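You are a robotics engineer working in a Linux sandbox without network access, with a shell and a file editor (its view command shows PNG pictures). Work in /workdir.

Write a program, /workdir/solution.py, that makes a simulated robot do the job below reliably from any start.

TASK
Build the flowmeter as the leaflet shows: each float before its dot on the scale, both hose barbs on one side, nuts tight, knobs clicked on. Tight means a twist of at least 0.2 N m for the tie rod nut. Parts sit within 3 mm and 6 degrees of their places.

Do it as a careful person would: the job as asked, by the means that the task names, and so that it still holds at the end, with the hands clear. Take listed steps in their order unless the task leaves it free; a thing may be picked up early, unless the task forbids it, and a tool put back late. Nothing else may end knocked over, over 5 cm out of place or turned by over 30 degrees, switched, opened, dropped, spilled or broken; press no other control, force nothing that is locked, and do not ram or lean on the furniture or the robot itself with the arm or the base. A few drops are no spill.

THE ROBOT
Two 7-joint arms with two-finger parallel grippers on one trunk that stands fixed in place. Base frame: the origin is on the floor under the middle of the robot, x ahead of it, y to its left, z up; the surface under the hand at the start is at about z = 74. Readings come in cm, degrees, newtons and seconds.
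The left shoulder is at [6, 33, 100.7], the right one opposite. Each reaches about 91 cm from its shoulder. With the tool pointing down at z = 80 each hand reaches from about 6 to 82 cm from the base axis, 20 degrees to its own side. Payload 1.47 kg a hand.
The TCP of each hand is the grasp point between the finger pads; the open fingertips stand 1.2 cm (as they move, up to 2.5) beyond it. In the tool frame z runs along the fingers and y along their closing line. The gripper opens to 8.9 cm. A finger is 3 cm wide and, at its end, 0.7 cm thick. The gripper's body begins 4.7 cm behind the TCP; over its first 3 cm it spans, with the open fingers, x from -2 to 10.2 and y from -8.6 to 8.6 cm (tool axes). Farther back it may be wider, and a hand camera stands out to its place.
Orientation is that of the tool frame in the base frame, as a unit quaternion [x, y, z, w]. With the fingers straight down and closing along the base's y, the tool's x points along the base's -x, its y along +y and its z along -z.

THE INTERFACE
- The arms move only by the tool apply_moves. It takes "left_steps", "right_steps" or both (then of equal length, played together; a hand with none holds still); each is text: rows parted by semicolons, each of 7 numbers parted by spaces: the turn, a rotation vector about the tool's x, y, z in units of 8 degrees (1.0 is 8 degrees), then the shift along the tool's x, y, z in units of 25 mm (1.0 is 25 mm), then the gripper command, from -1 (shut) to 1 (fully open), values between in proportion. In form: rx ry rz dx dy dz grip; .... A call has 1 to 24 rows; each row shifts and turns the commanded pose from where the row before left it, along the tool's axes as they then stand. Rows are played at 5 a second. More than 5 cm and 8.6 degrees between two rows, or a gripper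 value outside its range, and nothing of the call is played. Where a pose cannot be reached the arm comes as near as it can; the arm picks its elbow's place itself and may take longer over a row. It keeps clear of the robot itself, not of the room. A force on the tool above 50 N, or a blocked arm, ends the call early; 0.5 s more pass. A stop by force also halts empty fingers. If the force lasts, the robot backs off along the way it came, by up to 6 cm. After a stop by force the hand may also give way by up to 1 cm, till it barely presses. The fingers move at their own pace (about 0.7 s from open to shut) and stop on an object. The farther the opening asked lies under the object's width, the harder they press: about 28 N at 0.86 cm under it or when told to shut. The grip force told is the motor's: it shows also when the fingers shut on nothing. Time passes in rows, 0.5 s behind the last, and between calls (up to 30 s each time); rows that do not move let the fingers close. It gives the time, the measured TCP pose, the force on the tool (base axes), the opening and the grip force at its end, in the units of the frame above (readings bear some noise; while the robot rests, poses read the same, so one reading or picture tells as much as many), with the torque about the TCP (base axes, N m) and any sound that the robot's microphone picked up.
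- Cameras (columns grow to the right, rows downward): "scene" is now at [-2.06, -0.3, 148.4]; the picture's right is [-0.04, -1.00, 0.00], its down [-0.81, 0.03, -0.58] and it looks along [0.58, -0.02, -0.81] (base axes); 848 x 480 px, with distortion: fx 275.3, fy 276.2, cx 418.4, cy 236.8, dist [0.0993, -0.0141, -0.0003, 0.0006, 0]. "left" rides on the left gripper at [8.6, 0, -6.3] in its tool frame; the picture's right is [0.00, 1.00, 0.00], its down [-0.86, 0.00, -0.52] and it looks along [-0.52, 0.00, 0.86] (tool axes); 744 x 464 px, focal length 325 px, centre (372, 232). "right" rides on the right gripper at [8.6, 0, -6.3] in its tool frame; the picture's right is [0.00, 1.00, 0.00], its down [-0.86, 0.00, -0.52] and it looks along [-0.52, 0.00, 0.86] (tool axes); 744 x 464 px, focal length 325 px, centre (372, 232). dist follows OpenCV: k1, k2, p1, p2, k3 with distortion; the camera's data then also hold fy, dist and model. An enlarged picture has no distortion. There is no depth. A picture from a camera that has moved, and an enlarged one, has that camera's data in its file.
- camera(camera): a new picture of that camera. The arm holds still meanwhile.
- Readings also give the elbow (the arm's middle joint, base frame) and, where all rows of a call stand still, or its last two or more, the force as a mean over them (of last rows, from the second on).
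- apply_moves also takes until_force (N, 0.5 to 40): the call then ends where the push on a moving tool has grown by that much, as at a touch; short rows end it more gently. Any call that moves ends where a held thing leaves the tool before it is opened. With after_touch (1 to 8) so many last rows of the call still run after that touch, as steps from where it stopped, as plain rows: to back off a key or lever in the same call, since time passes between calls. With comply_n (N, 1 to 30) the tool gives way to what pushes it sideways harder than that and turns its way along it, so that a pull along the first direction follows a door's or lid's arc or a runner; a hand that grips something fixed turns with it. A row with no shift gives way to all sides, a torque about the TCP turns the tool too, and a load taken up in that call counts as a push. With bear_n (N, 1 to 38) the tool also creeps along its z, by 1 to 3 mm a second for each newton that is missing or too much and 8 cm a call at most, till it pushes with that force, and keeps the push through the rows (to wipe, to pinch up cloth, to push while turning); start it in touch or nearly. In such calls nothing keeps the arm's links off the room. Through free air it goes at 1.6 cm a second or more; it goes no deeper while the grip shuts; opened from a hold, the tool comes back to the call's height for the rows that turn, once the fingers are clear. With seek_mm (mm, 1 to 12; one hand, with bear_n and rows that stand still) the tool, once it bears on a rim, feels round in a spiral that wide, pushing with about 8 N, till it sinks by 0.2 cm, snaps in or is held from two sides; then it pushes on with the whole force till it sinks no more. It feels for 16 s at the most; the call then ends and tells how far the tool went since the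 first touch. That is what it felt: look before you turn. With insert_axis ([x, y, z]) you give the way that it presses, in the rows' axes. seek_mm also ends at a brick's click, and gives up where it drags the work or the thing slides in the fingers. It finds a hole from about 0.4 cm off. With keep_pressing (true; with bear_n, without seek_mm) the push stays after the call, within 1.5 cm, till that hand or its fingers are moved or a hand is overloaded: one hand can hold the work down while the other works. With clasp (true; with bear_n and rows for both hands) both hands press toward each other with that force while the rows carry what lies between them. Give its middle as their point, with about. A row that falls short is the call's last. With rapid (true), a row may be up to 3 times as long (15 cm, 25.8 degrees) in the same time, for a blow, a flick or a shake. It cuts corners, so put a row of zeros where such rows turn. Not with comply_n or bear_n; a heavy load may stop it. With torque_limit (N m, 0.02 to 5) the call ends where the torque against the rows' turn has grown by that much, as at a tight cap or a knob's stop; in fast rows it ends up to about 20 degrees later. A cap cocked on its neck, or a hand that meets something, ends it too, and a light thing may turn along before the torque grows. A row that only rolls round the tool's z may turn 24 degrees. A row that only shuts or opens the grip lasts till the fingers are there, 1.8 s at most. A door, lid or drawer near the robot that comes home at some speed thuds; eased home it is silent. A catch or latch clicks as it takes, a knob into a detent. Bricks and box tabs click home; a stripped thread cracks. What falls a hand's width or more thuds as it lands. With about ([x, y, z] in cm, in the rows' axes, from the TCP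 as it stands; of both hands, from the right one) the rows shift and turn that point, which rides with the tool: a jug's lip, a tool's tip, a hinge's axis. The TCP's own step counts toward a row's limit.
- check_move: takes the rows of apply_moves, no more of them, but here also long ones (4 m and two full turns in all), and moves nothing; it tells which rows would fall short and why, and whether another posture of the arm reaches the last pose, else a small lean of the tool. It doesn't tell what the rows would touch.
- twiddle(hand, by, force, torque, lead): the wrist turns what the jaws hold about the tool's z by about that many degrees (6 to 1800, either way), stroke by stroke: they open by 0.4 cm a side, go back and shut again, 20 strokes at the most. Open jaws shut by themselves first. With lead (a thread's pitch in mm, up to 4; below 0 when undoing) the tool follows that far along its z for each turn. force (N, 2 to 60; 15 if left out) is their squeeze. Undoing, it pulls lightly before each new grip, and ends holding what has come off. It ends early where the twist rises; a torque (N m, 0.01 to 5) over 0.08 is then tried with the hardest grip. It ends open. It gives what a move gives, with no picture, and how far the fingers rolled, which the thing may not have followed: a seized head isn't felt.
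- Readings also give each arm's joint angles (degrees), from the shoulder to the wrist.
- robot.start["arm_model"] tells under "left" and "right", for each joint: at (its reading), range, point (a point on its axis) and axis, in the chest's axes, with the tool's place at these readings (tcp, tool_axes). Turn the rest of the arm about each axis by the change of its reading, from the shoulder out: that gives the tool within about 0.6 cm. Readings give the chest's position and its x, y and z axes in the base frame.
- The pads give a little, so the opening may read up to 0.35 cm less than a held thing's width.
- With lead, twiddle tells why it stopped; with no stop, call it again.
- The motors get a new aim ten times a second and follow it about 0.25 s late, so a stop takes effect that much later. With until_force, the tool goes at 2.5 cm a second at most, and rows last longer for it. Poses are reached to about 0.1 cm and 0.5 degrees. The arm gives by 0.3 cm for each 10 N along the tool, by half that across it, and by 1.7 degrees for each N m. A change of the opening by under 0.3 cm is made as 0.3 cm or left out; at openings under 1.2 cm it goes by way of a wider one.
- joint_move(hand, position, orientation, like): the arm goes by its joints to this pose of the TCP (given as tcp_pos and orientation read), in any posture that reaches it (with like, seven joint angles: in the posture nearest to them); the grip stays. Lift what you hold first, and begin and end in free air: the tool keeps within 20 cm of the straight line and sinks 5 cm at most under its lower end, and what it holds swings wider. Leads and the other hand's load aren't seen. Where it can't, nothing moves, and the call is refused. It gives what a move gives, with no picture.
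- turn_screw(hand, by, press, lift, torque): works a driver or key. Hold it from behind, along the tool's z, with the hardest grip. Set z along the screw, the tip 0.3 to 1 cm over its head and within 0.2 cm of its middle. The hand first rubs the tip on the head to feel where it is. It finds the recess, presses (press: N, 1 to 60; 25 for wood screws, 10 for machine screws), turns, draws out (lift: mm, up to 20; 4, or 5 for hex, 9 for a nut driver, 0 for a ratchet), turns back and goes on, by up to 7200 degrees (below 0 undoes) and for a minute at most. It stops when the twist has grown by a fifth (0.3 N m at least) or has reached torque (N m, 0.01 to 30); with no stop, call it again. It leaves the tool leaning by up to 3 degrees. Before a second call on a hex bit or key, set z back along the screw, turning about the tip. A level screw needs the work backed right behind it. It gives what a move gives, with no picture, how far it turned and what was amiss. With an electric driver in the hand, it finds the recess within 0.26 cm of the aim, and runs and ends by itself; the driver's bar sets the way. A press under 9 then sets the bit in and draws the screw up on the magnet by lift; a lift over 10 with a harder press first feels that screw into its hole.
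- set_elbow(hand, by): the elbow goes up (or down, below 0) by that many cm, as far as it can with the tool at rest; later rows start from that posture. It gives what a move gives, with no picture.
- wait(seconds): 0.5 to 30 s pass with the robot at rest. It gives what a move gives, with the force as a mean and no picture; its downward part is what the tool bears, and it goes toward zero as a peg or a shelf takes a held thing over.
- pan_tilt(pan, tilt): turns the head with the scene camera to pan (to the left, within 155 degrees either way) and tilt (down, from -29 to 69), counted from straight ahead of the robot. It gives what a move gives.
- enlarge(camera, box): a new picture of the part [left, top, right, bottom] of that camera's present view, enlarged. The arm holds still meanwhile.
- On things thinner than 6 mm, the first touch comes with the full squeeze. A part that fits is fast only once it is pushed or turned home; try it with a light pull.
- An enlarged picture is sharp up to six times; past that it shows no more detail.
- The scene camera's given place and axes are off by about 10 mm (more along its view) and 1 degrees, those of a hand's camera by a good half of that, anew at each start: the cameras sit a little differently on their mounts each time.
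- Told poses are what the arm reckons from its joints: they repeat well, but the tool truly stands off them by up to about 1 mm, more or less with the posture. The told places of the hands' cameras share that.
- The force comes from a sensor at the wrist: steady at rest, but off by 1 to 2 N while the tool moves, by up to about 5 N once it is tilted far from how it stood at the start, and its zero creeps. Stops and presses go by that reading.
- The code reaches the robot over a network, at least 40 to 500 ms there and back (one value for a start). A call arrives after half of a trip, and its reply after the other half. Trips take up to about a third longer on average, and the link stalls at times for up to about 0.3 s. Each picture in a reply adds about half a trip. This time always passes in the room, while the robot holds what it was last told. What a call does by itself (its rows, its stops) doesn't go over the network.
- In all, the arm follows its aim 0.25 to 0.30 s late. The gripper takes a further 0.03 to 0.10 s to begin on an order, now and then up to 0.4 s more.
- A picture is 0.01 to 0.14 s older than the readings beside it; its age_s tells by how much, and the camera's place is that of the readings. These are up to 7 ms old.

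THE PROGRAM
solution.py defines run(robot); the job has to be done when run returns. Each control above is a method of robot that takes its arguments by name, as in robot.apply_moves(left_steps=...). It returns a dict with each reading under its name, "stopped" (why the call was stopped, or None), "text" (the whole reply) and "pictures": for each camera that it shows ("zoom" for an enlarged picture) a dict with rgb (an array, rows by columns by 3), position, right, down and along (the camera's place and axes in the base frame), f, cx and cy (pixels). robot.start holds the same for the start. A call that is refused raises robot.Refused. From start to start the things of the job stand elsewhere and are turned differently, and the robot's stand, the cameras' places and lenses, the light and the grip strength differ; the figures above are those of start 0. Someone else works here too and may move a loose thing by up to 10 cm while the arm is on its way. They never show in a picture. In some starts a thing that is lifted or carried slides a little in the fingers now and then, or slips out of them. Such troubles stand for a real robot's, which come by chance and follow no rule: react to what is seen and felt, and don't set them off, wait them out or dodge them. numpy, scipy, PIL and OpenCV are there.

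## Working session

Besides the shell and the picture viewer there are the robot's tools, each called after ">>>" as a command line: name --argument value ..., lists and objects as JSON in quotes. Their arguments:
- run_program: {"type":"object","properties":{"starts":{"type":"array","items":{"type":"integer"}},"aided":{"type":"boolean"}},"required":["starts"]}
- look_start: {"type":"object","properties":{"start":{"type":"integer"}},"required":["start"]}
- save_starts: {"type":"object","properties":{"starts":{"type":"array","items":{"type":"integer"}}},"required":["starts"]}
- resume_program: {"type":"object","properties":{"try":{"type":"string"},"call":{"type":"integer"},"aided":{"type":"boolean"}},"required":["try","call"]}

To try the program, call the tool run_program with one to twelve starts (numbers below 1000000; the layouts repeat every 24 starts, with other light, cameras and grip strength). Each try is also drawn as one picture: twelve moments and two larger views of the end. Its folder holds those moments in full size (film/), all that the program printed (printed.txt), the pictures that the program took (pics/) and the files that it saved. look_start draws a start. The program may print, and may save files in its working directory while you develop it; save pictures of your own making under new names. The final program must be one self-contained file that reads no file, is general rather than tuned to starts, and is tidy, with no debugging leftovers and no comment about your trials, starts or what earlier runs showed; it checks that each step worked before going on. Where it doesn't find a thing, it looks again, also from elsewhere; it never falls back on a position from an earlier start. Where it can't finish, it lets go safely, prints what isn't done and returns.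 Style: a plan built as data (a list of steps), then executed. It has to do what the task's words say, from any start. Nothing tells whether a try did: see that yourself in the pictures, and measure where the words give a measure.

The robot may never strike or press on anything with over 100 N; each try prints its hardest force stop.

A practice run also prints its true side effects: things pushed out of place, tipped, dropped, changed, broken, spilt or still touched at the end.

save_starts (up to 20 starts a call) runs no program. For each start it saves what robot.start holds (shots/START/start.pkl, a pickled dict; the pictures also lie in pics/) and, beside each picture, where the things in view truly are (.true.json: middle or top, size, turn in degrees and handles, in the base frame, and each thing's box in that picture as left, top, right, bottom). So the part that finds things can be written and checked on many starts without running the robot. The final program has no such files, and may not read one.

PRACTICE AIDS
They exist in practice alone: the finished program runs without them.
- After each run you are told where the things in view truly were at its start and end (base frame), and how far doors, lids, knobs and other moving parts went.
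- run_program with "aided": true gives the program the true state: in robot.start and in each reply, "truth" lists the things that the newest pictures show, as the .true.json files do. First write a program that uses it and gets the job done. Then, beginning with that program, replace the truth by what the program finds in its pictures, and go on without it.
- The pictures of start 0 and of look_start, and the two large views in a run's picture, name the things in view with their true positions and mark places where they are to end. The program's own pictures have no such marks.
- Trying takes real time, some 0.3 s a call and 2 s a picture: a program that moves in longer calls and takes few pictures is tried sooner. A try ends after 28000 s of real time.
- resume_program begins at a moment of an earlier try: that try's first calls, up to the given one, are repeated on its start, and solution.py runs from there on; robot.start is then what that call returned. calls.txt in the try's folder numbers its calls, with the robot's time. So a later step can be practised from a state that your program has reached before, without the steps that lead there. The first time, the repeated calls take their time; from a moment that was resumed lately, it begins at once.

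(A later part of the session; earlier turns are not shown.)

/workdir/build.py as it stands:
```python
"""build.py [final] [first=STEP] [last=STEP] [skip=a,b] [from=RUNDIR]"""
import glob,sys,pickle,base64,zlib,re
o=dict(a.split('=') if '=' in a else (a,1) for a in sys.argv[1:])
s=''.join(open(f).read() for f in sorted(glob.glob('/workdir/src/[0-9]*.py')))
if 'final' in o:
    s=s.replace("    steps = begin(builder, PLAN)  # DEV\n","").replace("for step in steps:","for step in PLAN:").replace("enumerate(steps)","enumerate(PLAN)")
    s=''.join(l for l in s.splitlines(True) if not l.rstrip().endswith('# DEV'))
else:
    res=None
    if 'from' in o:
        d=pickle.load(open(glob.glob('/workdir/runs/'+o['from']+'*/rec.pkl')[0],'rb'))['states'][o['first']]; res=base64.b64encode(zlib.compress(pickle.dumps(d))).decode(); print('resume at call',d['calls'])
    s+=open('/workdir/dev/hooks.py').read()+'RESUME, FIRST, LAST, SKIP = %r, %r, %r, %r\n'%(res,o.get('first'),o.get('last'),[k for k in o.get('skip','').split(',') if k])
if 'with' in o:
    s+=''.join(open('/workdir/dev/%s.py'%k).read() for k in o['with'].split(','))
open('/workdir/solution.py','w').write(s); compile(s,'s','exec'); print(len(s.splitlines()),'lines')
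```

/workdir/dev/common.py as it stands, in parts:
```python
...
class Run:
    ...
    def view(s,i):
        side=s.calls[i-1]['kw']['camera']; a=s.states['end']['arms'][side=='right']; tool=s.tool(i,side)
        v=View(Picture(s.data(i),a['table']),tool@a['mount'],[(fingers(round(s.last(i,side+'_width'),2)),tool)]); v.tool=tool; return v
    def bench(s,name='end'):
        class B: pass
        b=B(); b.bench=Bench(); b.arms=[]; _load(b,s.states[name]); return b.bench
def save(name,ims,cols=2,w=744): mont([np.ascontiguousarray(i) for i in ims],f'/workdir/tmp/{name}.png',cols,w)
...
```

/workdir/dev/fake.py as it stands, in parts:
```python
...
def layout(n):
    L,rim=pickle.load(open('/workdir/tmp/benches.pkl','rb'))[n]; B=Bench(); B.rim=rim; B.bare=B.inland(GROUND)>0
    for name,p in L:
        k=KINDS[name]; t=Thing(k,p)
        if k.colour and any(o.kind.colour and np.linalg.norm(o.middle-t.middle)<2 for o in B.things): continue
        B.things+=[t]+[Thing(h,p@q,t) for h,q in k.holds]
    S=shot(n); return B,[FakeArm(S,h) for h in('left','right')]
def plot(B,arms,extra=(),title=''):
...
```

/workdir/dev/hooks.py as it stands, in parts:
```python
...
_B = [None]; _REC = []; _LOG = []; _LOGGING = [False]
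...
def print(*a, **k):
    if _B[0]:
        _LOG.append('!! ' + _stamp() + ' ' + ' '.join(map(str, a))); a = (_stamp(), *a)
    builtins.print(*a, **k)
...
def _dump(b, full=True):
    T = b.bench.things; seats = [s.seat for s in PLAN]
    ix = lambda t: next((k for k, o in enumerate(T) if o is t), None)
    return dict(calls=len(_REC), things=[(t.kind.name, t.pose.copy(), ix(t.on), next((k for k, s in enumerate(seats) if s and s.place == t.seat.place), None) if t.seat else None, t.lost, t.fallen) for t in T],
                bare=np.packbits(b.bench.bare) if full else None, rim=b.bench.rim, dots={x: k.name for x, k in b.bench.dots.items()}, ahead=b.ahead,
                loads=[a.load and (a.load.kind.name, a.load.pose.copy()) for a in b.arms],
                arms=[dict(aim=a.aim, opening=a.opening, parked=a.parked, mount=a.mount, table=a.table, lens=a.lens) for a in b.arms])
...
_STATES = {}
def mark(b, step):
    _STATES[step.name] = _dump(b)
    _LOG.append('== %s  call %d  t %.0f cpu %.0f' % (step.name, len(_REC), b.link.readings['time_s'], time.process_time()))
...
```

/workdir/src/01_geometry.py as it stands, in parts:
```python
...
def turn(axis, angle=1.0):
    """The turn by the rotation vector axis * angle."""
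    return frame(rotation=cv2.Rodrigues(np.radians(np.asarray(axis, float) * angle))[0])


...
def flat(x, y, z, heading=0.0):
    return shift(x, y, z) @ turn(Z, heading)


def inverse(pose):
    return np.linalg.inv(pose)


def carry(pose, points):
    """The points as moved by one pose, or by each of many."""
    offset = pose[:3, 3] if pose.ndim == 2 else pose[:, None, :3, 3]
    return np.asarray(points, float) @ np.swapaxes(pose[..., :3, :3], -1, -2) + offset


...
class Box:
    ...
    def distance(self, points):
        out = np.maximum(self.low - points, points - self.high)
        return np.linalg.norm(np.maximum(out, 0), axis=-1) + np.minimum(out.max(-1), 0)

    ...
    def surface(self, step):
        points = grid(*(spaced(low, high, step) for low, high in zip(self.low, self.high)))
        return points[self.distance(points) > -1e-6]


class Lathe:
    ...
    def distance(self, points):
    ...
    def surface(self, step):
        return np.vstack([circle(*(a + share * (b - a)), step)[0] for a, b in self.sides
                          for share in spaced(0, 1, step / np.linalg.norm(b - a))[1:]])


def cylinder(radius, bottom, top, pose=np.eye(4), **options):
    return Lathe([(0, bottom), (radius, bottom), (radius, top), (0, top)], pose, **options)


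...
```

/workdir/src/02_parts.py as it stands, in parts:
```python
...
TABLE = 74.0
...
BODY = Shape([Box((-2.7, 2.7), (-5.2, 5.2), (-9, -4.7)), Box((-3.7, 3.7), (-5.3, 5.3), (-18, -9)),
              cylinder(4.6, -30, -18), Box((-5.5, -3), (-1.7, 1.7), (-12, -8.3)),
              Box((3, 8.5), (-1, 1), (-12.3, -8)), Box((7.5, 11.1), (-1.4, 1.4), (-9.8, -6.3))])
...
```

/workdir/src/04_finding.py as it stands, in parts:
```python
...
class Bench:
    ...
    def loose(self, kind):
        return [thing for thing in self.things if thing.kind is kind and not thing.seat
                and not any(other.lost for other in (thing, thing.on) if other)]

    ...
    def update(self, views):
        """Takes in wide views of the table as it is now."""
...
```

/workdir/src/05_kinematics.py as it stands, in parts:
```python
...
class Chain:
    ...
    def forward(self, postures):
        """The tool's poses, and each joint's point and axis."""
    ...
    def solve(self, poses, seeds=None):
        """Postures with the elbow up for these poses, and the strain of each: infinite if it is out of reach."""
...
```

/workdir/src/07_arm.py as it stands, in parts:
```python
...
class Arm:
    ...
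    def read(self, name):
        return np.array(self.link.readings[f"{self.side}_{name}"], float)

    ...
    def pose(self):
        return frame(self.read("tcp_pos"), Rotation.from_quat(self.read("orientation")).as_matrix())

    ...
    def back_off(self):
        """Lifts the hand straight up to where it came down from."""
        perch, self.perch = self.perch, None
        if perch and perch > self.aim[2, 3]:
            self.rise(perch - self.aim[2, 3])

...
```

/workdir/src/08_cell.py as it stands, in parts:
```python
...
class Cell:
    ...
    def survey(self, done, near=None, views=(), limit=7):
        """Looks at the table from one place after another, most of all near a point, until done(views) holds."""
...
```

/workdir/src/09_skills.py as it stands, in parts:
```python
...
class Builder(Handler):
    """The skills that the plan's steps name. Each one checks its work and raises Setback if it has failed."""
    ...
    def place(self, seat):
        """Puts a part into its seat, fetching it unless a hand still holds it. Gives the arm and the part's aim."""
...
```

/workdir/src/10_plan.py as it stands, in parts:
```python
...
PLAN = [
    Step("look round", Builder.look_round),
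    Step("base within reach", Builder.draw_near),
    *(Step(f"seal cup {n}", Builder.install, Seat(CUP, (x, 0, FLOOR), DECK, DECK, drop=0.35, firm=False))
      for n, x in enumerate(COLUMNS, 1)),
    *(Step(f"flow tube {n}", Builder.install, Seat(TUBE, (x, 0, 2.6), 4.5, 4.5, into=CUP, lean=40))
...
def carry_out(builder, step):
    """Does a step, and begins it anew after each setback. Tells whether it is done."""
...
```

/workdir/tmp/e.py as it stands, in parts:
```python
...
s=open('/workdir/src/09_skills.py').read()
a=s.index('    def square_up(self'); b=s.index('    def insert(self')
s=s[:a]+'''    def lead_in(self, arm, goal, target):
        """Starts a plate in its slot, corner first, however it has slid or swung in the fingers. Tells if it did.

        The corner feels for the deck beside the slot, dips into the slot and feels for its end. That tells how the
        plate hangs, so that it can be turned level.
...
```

```bash
cd /workdir && cat > dev/t8.py <<'E'
exec(open('/workdir/dev/fake.py').read())
ims=[]
for n in range(24):
    B,arms=layout(n); ims.append(plot(B,arms,title=str(n)))
save('layouts',ims[:12],4,450); save('layouts2',ims[12:],4,450)
E
python dev/t8.py
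```

```text
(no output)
```

View /workdir/tmp/layouts.png

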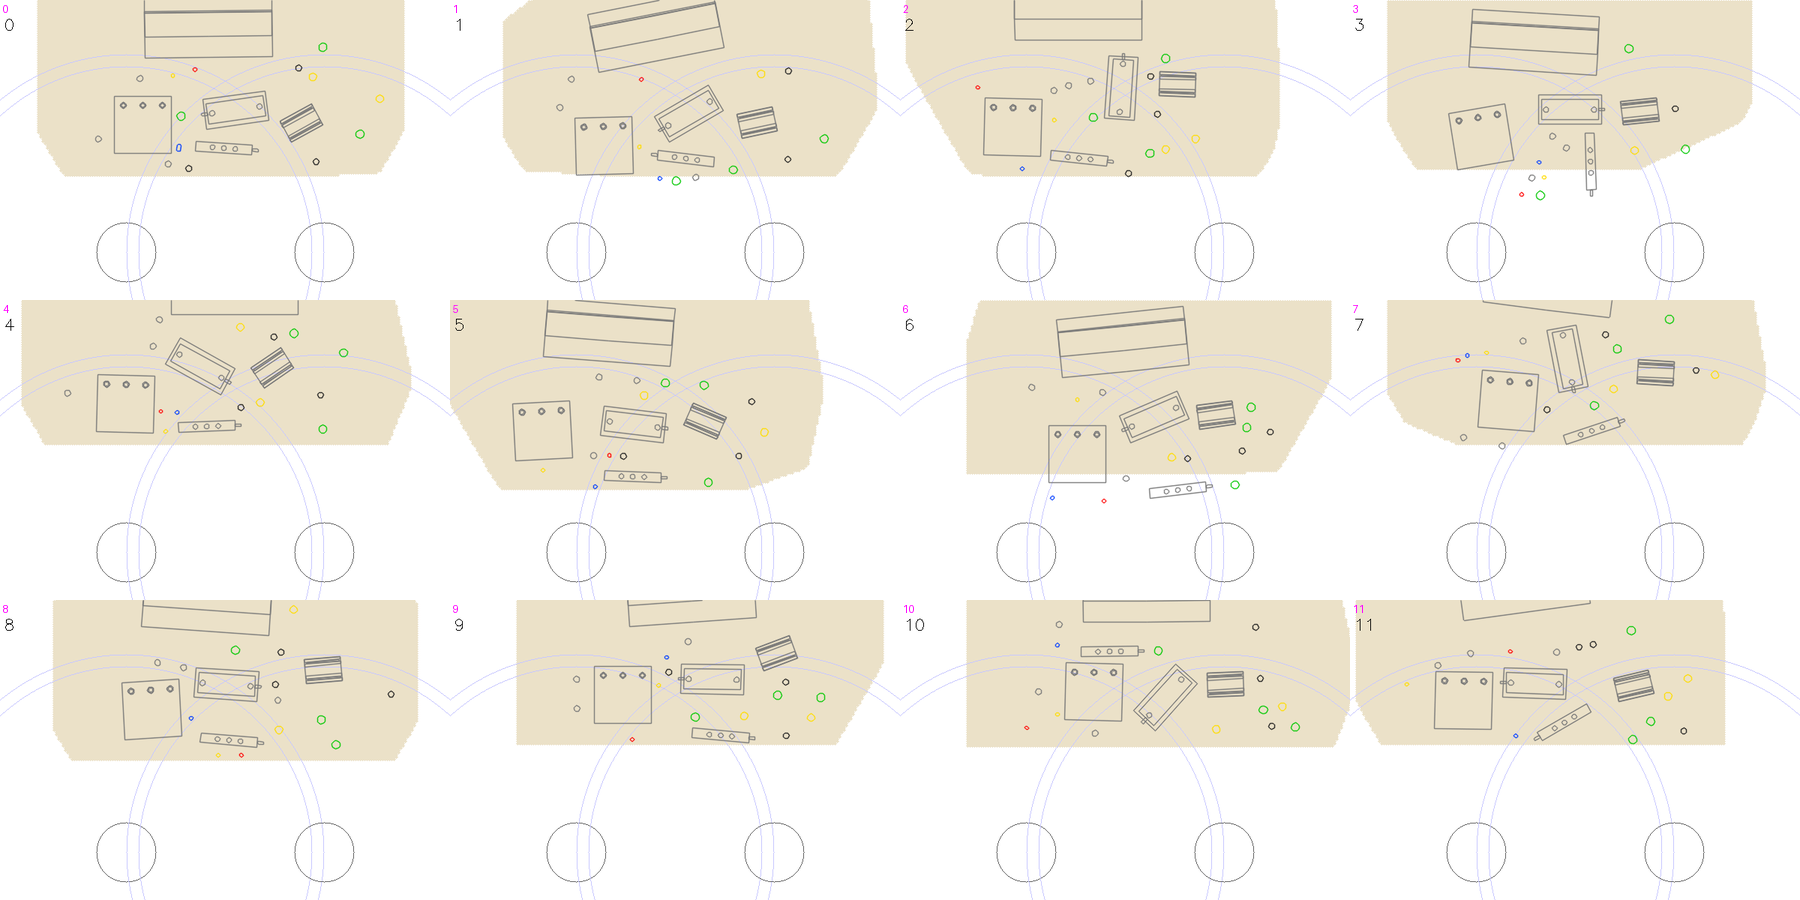

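View /workdir/tmp/layouts2.png

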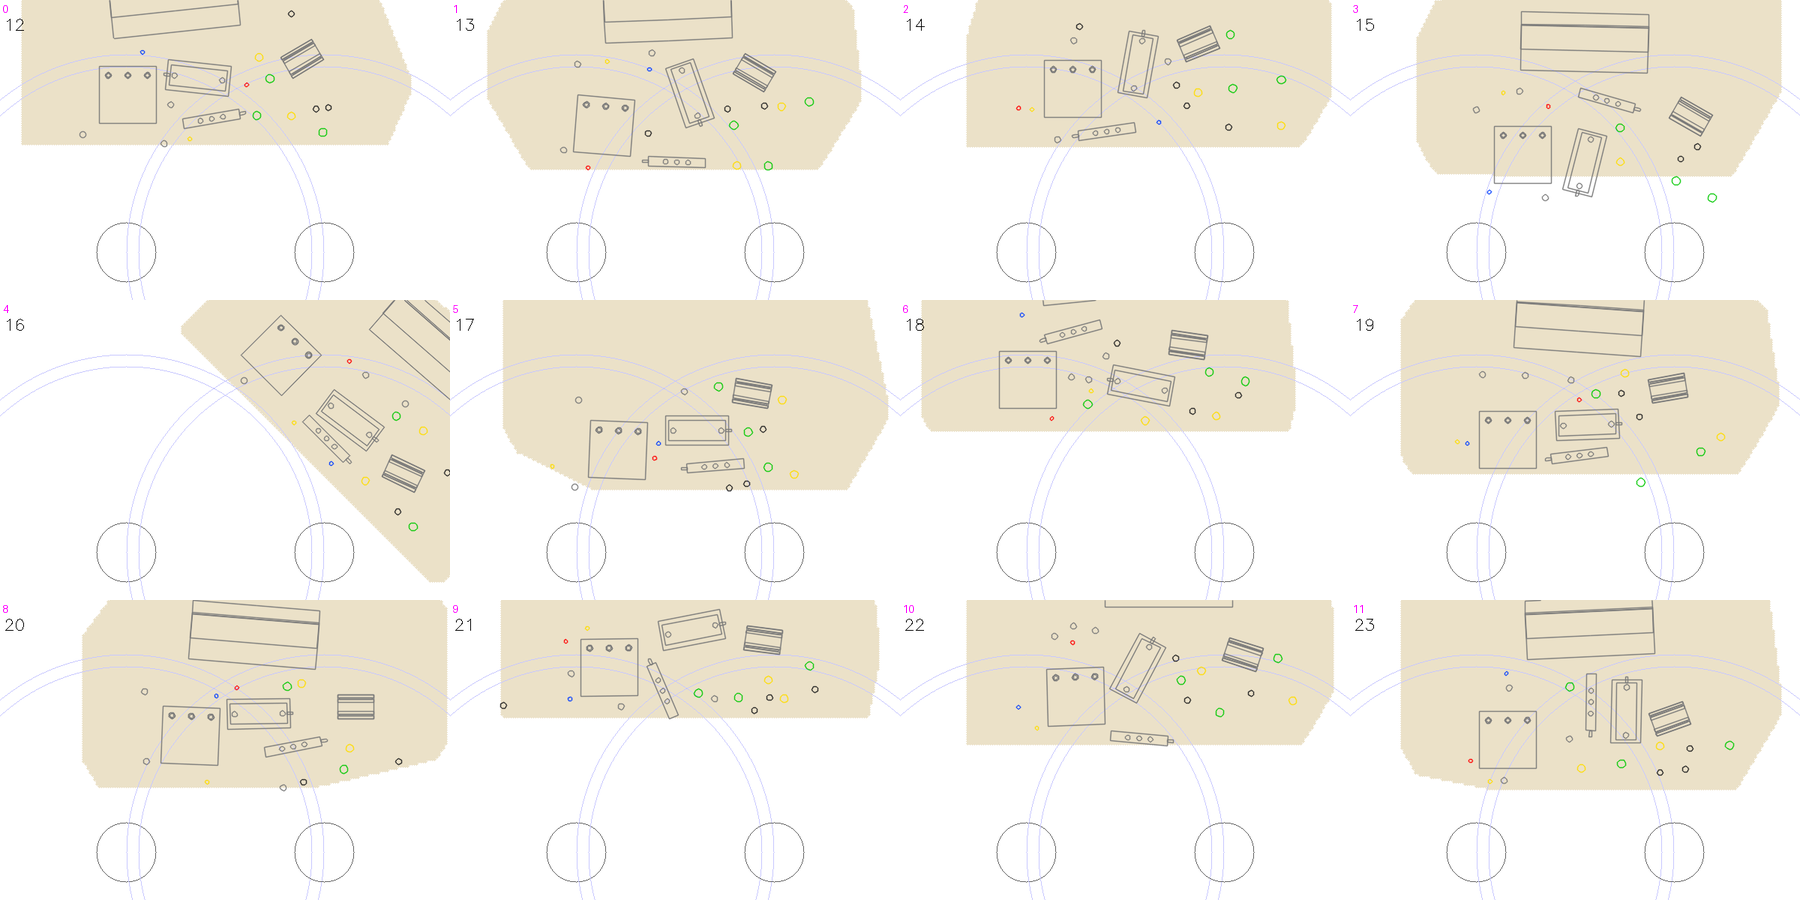

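```bash
cd /workdir && cat > dev/t9.py <<'E'
exec(open('/workdir/dev/fake.py').read())
ims=[]
for r,cs in (('016_start1',(181,193,205)),('016_start3',(178,190,201)),('016_start5',(194,205,218)),('016_start6',(201,212,223))):
    R=Run(r)
    for c in cs: ims.append(R.view(c).picture.rgb)
save('fallen',ims,3,640)
E
python dev/t9.py
```

```text
(no output)
```

View /workdir/tmp/fallen.png

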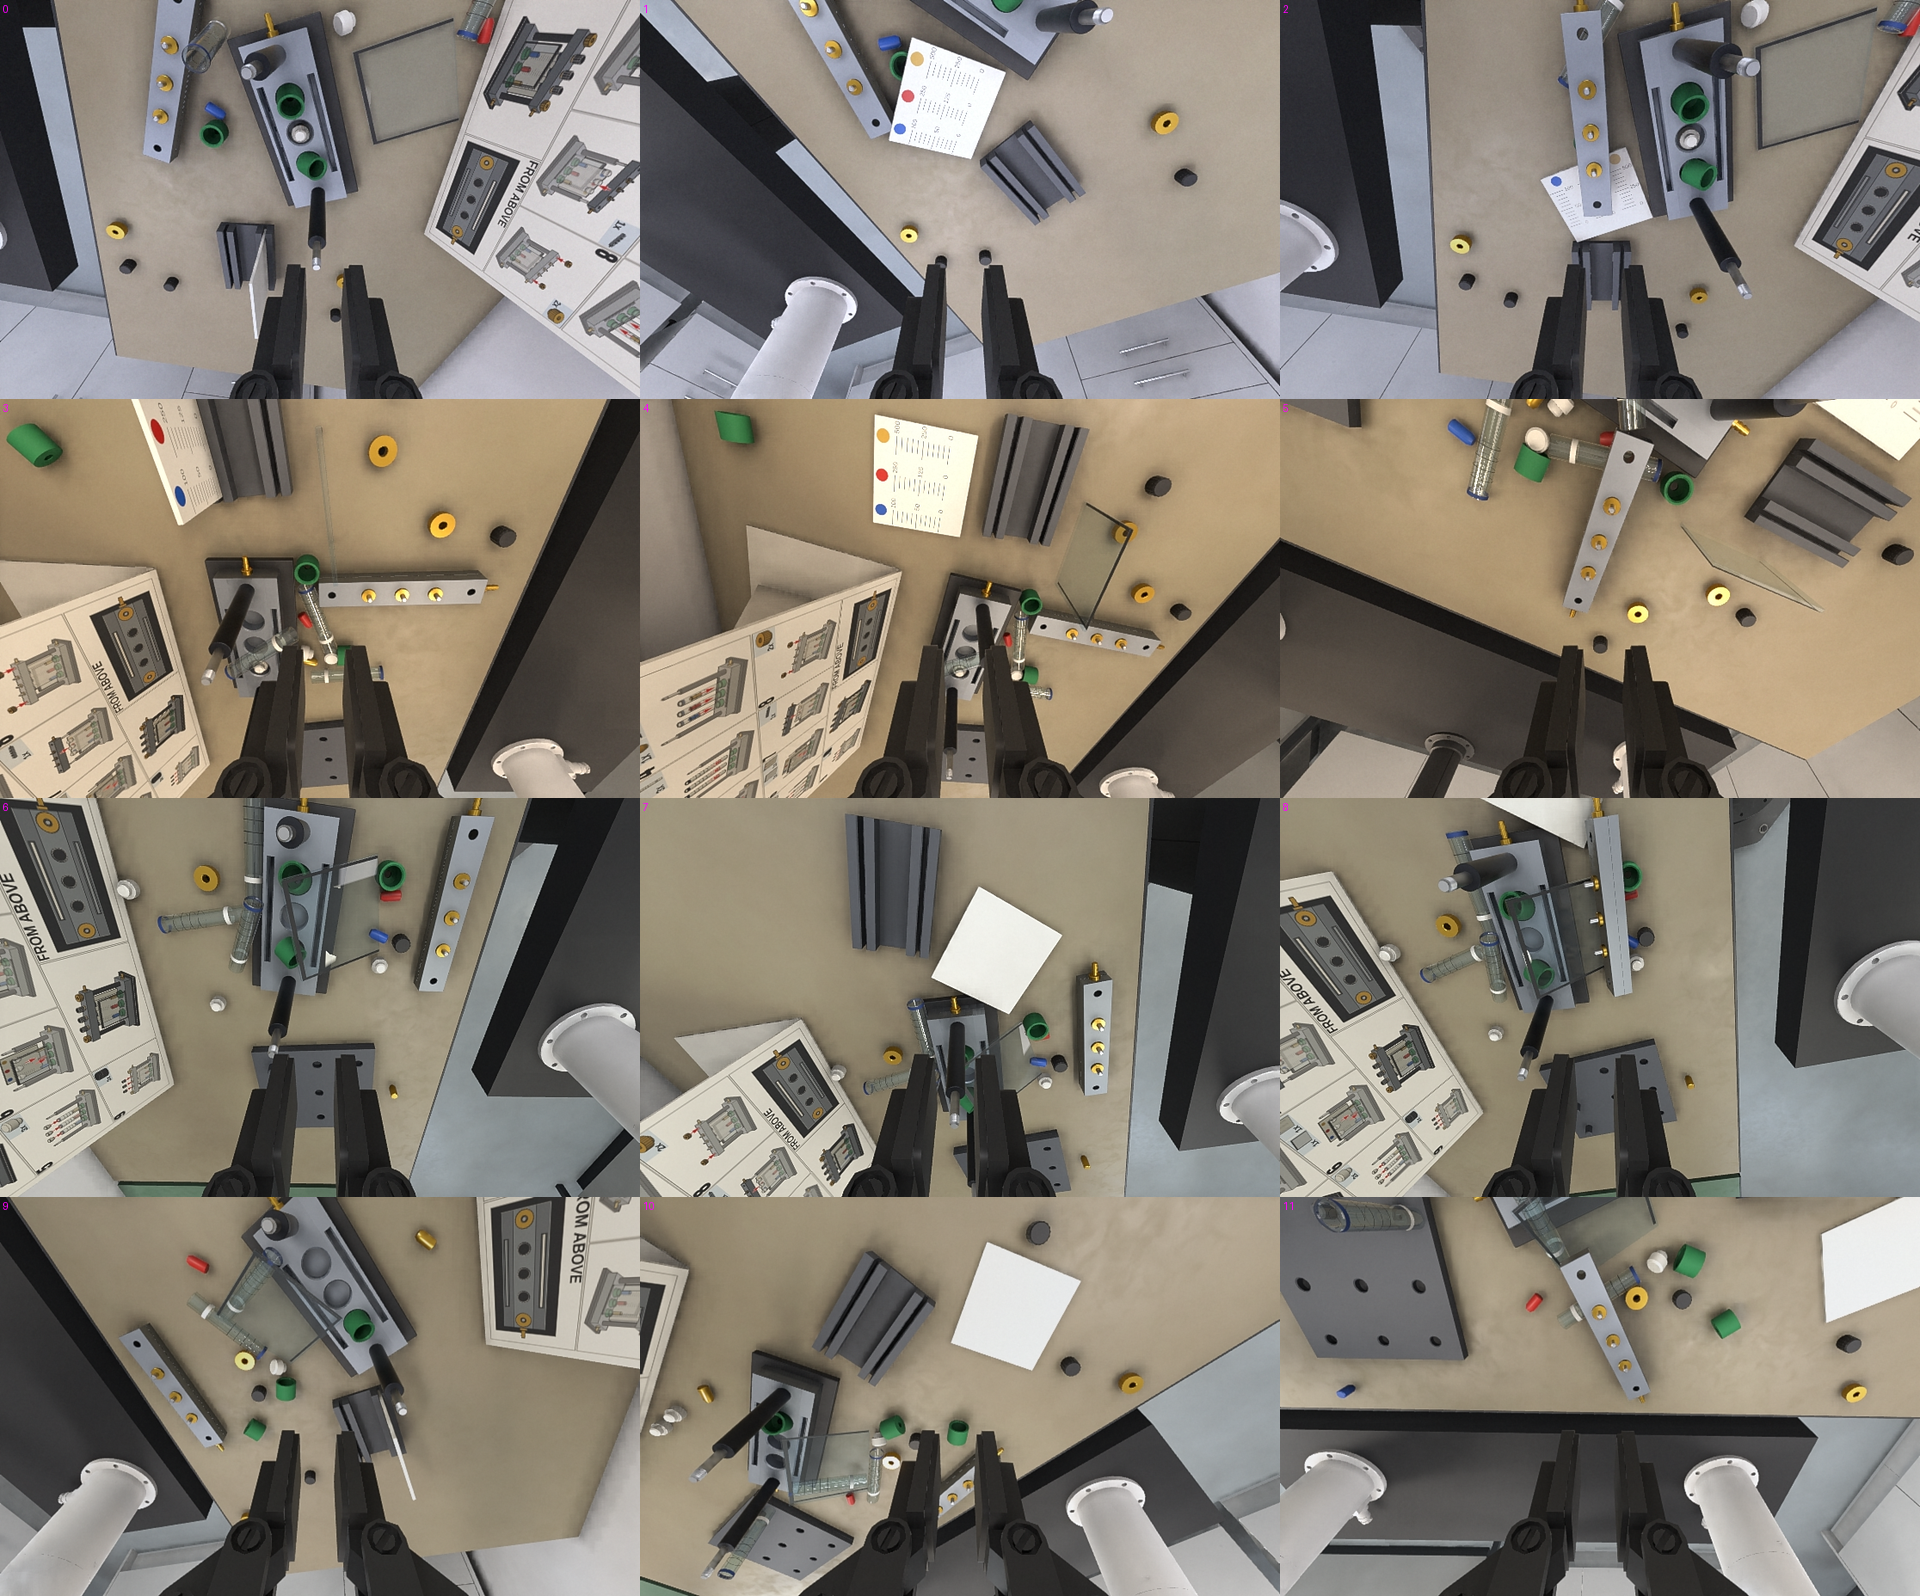

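```bash
cd /workdir && cat > dev/t10.py <<'E'
exec(open('/workdir/dev/fake.py').read())
B,arms=layout(0)
print(arms[0].chain.range, arms[0].chain.points)
post=cylinder(4,62,150).surface(2.5)+(-4,0,0)
cols=np.vstack([cylinder(10,62,108).surface(2.5)+a.chain.shoulder*(1,1,0) for a in arms]+[post])
for p in (35,45):
  for edge in (18,22,26,32,40,50):
    for arm in arms:
        line=''
        for y in range(40,-75,-5):
            P=[];M=[]
            for yaw in range(-75,76,15):
                for roll in (90,-90):
                    P.append(flat(edge-3,y,TABLE+1.5,yaw)@turn(Y,90+p)@turn(Z,roll)); M.append((yaw,roll))
            P=np.array(P); q,s=arm.chain.solve(P)
            best=None
            for k in np.argsort(s+np.array([abs(m[0])/60 for m in M])):
                if not np.isfinite(s[k]): break
                J=arm.chain.forward(q[k][None])[1][0]
                if BODY.distance(carry(inverse(P[k]),cols)).min()>2 and np.linalg.norm(cols-J[4],axis=1).min()>8: best=k;break
            line+='   .    ' if best is None else '%4d/%3.1f'%(M[best][0],s[best])
        print(p,edge,arm.side[0],line)
print('        ',''.join('%8d'%y for y in range(40,-75,-5)))
E
python dev/t10.py
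```

```text
[[-175.  175.]
 [-116.  118.]
 [-175.  175.]
 [  -3.  181.]
 [-175.  175.]
 [ -95.  178.]
 [-175.  175.]] [[  6.007  33.002 100.7  ]
 [  6.007  33.002 100.7  ]
 [  0.533  42.86  127.75 ]
 [  4.454  39.912 129.61 ]
 [ 31.443  17.553 131.87 ]
 [ 31.443  17.553 131.87 ]
 [ 37.135  12.525 122.17 ]]
35 18 l    .       .       .       .      75/0.3  75/0.1  75/0.0  60/0.1 -45/2.7 -60/1.3 -60/0.7 -75/0.5 -75/0.2   .       .       .       .       .       .       .       .       .       .    
35 18 r    .       .       .       .      75/0.2  75/0.5  60/0.7  60/1.3  45/2.7 -60/0.1 -75/0.0 -75/0.1 -75/0.3   .       .       .       .      45/0.7  30/0.7  30/0.5  30/0.3  15/0.4  15/0.3
35 22 l  -75/0.6   .       .      75/0.6  60/0.5  60/0.3  60/0.1  60/0.1  45/0.2  30/0.2  15/0.4   0/0.5 -75/0.2 -75/0.0   .       .       .       .       .       .       .       .       .    
35 22 r    .       .       .      75/0.0  75/0.2   0/0.5 -15/0.4 -30/0.2 -45/0.2 -60/0.1 -60/0.1 -60/0.3 -60/0.5 -75/0.6   .       .      75/0.6  60/0.6  45/0.5  30/0.6  30/0.4  15/0.5  15/0.4
35 26 l  -75/0.6   .      75/0.9  75/0.6  60/0.5  60/0.3  45/0.3  45/0.2  30/0.3  15/0.5  15/0.4   0/0.6 -60/0.2 -60/0.1 -75/0.0   .       .       .       .       .       .       .       .    
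35 26 r    .       .      75/0.0  60/0.1  60/0.2   0/0.6 -15/0.4 -15/0.5 -30/0.3 -45/0.2 -45/0.3 -60/0.3 -60/0.5 -75/0.6 -75/0.9   .      75/0.6  60/0.6  60/0.3  45/0.4  30/0.4  30/0.3  15/0.5
35 32 l  -75/0.5 -75/0.8  75/0.8  75/0.5  60/0.5  60/0.3  45/0.4  30/0.5  30/0.4  15/0.6  15/0.5   0/0.7 -45/0.1 -45/0.2 -45/0.1 -60/0.1 -75/0.0 -75/0.6   .       .       .       .       .    
35 32 r   75/0.0  60/0.1  45/0.1  45/0.2  45/0.1   0/0.7 -15/0.5 -15/0.6 -30/0.4 -30/0.5 -45/0.4 -60/0.3 -60/0.5 -75/0.5 -75/0.8  75/0.8  75/0.5  75/0.3  60/0.4  45/0.4  45/0.3  30/0.4  15/0.6
35 40 l  -75/0.4 -75/0.7  75/0.6  75/0.4  60/0.5  60/0.4 -15/0.9  45/0.4  30/0.5  30/0.4  15/0.6   0/0.8 -45/0.1 -45/0.1 -45/0.1 -45/0.1 -45/0.3 -60/1.5   .       .       .       .       .    
35 40 r   45/0.3  45/0.1  45/0.1  45/0.1  45/0.1   0/0.8 -15/0.6 -30/0.4 -30/0.5 -45/0.4  15/0.9 -60/0.4 -60/0.5 -75/0.4 -75/0.6  75/0.7  75/0.4  75/0.3  60/0.4  45/0.5  45/0.4  30/0.5  30/0.4
35 50 l  -15/0.7 -15/0.9  15/0.8 -30/0.8   0/0.7 -15/0.8 -15/0.6 -30/0.5 -30/0.3 -30/0.1 -30/0.1 -30/0.1 -30/0.2 -30/0.1 -30/0.0 -45/0.3 -45/1.5   .       .       .       .       .       .    
35 50 r   45/1.5  45/0.3  30/0.0  30/0.1  30/0.2  30/0.1  30/0.1  30/0.1  30/0.3  30/0.5  15/0.6  15/0.8   0/0.8  30/0.8 -15/0.8  15/0.9  15/0.7   0/0.8 -15/0.9 -15/0.7 -30/0.5 -30/0.3 -30/0.2
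45 18 l    .       .       .       .      75/0.5  75/0.3  75/0.1  60/0.1 -45/1.1   .     -60/0.5 -75/0.3 -75/0.1   .       .       .       .       .       .       .       .       .       .    
45 18 r    .       .       .       .      75/0.1  75/0.3  60/0.5   .      45/1.1 -60/0.1 -75/0.1 -75/0.3 -75/0.5   .       .       .       .      45/1.0  45/0.6  30/0.6  30/0.4  15/0.5  15/0.3
45 22 l  -75/0.9   .       .      75/0.8  60/0.7  60/0.4  60/0.2  45/0.2  45/0.1  30/0.2  15/0.3   0/0.5 -60/0.1 -75/0.0   .       .       .       .       .       .       .       .       .    
45 22 r    .       .       .      75/0.0  60/0.1   0/0.5 -15/0.3 -30/0.2 -45/0.1 -45/0.2 -60/0.2 -60/0.4 -60/0.7 -75/0.8   .       .      75/0.9  60/0.8  45/0.7  45/0.4  30/0.5  30/0.3  15/0.4
45 26 l  -75/0.8   .      75/1.1  75/0.8  60/0.7  60/0.4  45/0.4  30/0.5  30/0.3  15/0.4   0/0.6   0/0.5 -45/0.1 -45/0.1 -75/0.0   .       .       .       .       .       .       .       .    
45 26 r    .       .      75/0.0  45/0.1  45/0.1   0/0.5   0/0.6 -15/0.4 -30/0.3 -30/0.5 -45/0.4 -60/0.4 -60/0.7 -75/0.8 -75/1.1   .      75/0.8  75/0.5  60/0.5  45/0.5  30/0.5  30/0.3  15/0.5
45 32 l  -75/0.7 -75/1.0  75/1.0  75/0.7  75/0.4  60/0.4  45/0.5  45/0.3  30/0.4  15/0.5  15/0.4   0/0.6 -45/0.1 -45/0.1 -45/0.0 -60/0.0 -75/0.0 -75/0.8   .       .       .       .       .    
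45 32 r   75/0.0  60/0.0  45/0.0  45/0.1  45/0.1   0/0.6 -15/0.4 -15/0.5 -30/0.4 -45/0.3 -45/0.5 -60/0.4 -75/0.4 -75/0.7 -75/1.0  75/1.0  75/0.7  75/0.4  60/0.5  45/0.5  45/0.3  30/0.4  15/0.5
45 40 l  -75/0.5 -75/0.8  75/0.7  75/0.5   0/1.3   0/1.1  45/0.5  45/0.3 -30/0.4 -30/0.3 -30/0.2 -30/0.1 -30/0.0 -30/0.1 -45/0.0 -45/0.0 -60/0.3 -60/1.8   .       .       .       .       .    
45 40 r   60/0.3  45/0.0  45/0.0  30/0.2  30/0.0  30/0.1  30/0.2  30/0.3  30/0.5 -45/0.3 -45/0.5   0/1.0   0/1.3 -75/0.5 -75/0.7  75/0.8  75/0.5  75/0.3   0/1.1  45/0.5  45/0.4  30/0.5 -30/0.3
45 50 l    0/0.7   0/0.8   0/0.8   0/0.7   0/0.6 -15/0.5 -15/0.4 -15/0.3 -15/0.2 -30/0.1 -15/0.0 -30/0.1   0/0.5   0/0.5 -30/0.2 -45/0.4 -60/1.7   .       .       .       .       .       .    
45 50 r   60/1.7  45/0.4  30/0.2   0/0.5   0/0.5  30/0.1  15/0.0  30/0.1  15/0.2  15/0.3  15/0.4  15/0.5   0/0.6   0/0.7   0/0.8   0/0.8   0/0.7   0/0.6 -15/0.5 -15/0.4 -15/0.3 -15/0.2 -30/0.1
               40      35      30      25      20      15      10       5       0      -5     -10     -15     -20     -25     -30     -35     -40     -45     -50     -55     -60     -65     -70
```

```bash
cd /workdir
cat > dev/exp3.py <<'E'

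def _run(robot):
    b = Builder(robot); _B[0] = b; rnd = random.Random(int(robot.start['left_tcp_pos'][0] * 1000))
    print(cv2.__version__, hasattr(cv2, 'createLineSegmentDetector'))
    for step in PLAN[:8]:
        carry_out(b, step)
    order = PLAN[14:17]
    if rnd.random() < 0.5:
        carry_out(b, order[0]); order = order[1:]
    for step in order:
        seat = step.seat
        mark(b, step); DROPS[step.name] = rnd.uniform(0.15, 1.0); b.dropped = None; b.planner.shunned = []
        if not b.bench.loose(seat.kind): continue
        try: b.place(seat)
        except Setback as e: print(step.name, e)
        for arm in b.arms:
            if arm.load:
                last = arm.pose @ arm.load.pose; near = arm.pose[:3, 3]; arm.load = None; first = len(_REC)
                _STATES['after ' + step.name] = _dump(b)
                try:
                    arm.back_off()
                    keep, b.bench.update = b.bench.update, lambda views: None
                    b.survey(lambda views: False, near, limit=4)
                    b.bench.update = keep
                except Setback as e: print('look', e)
                print('SEEN', seat.kind.name, first, len(_REC), [(t.get('centre'), t.get('tilt')) for t in b.link.readings.get('truth', []) if seat.kind.name.split()[-1] in t['name']])
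                _STATES['after ' + step.name].update(last=last, near=near, span=(first, len(_REC)), kind=seat.kind.name)
ATTEMPTS = 4
E
python build.py with=drops,exp3 && python -c "
import cv2; print(cv2.__version__, hasattr(cv2,'createLineSegmentDetector'))"
```

```text
2666 lines
4.12.0 True
```

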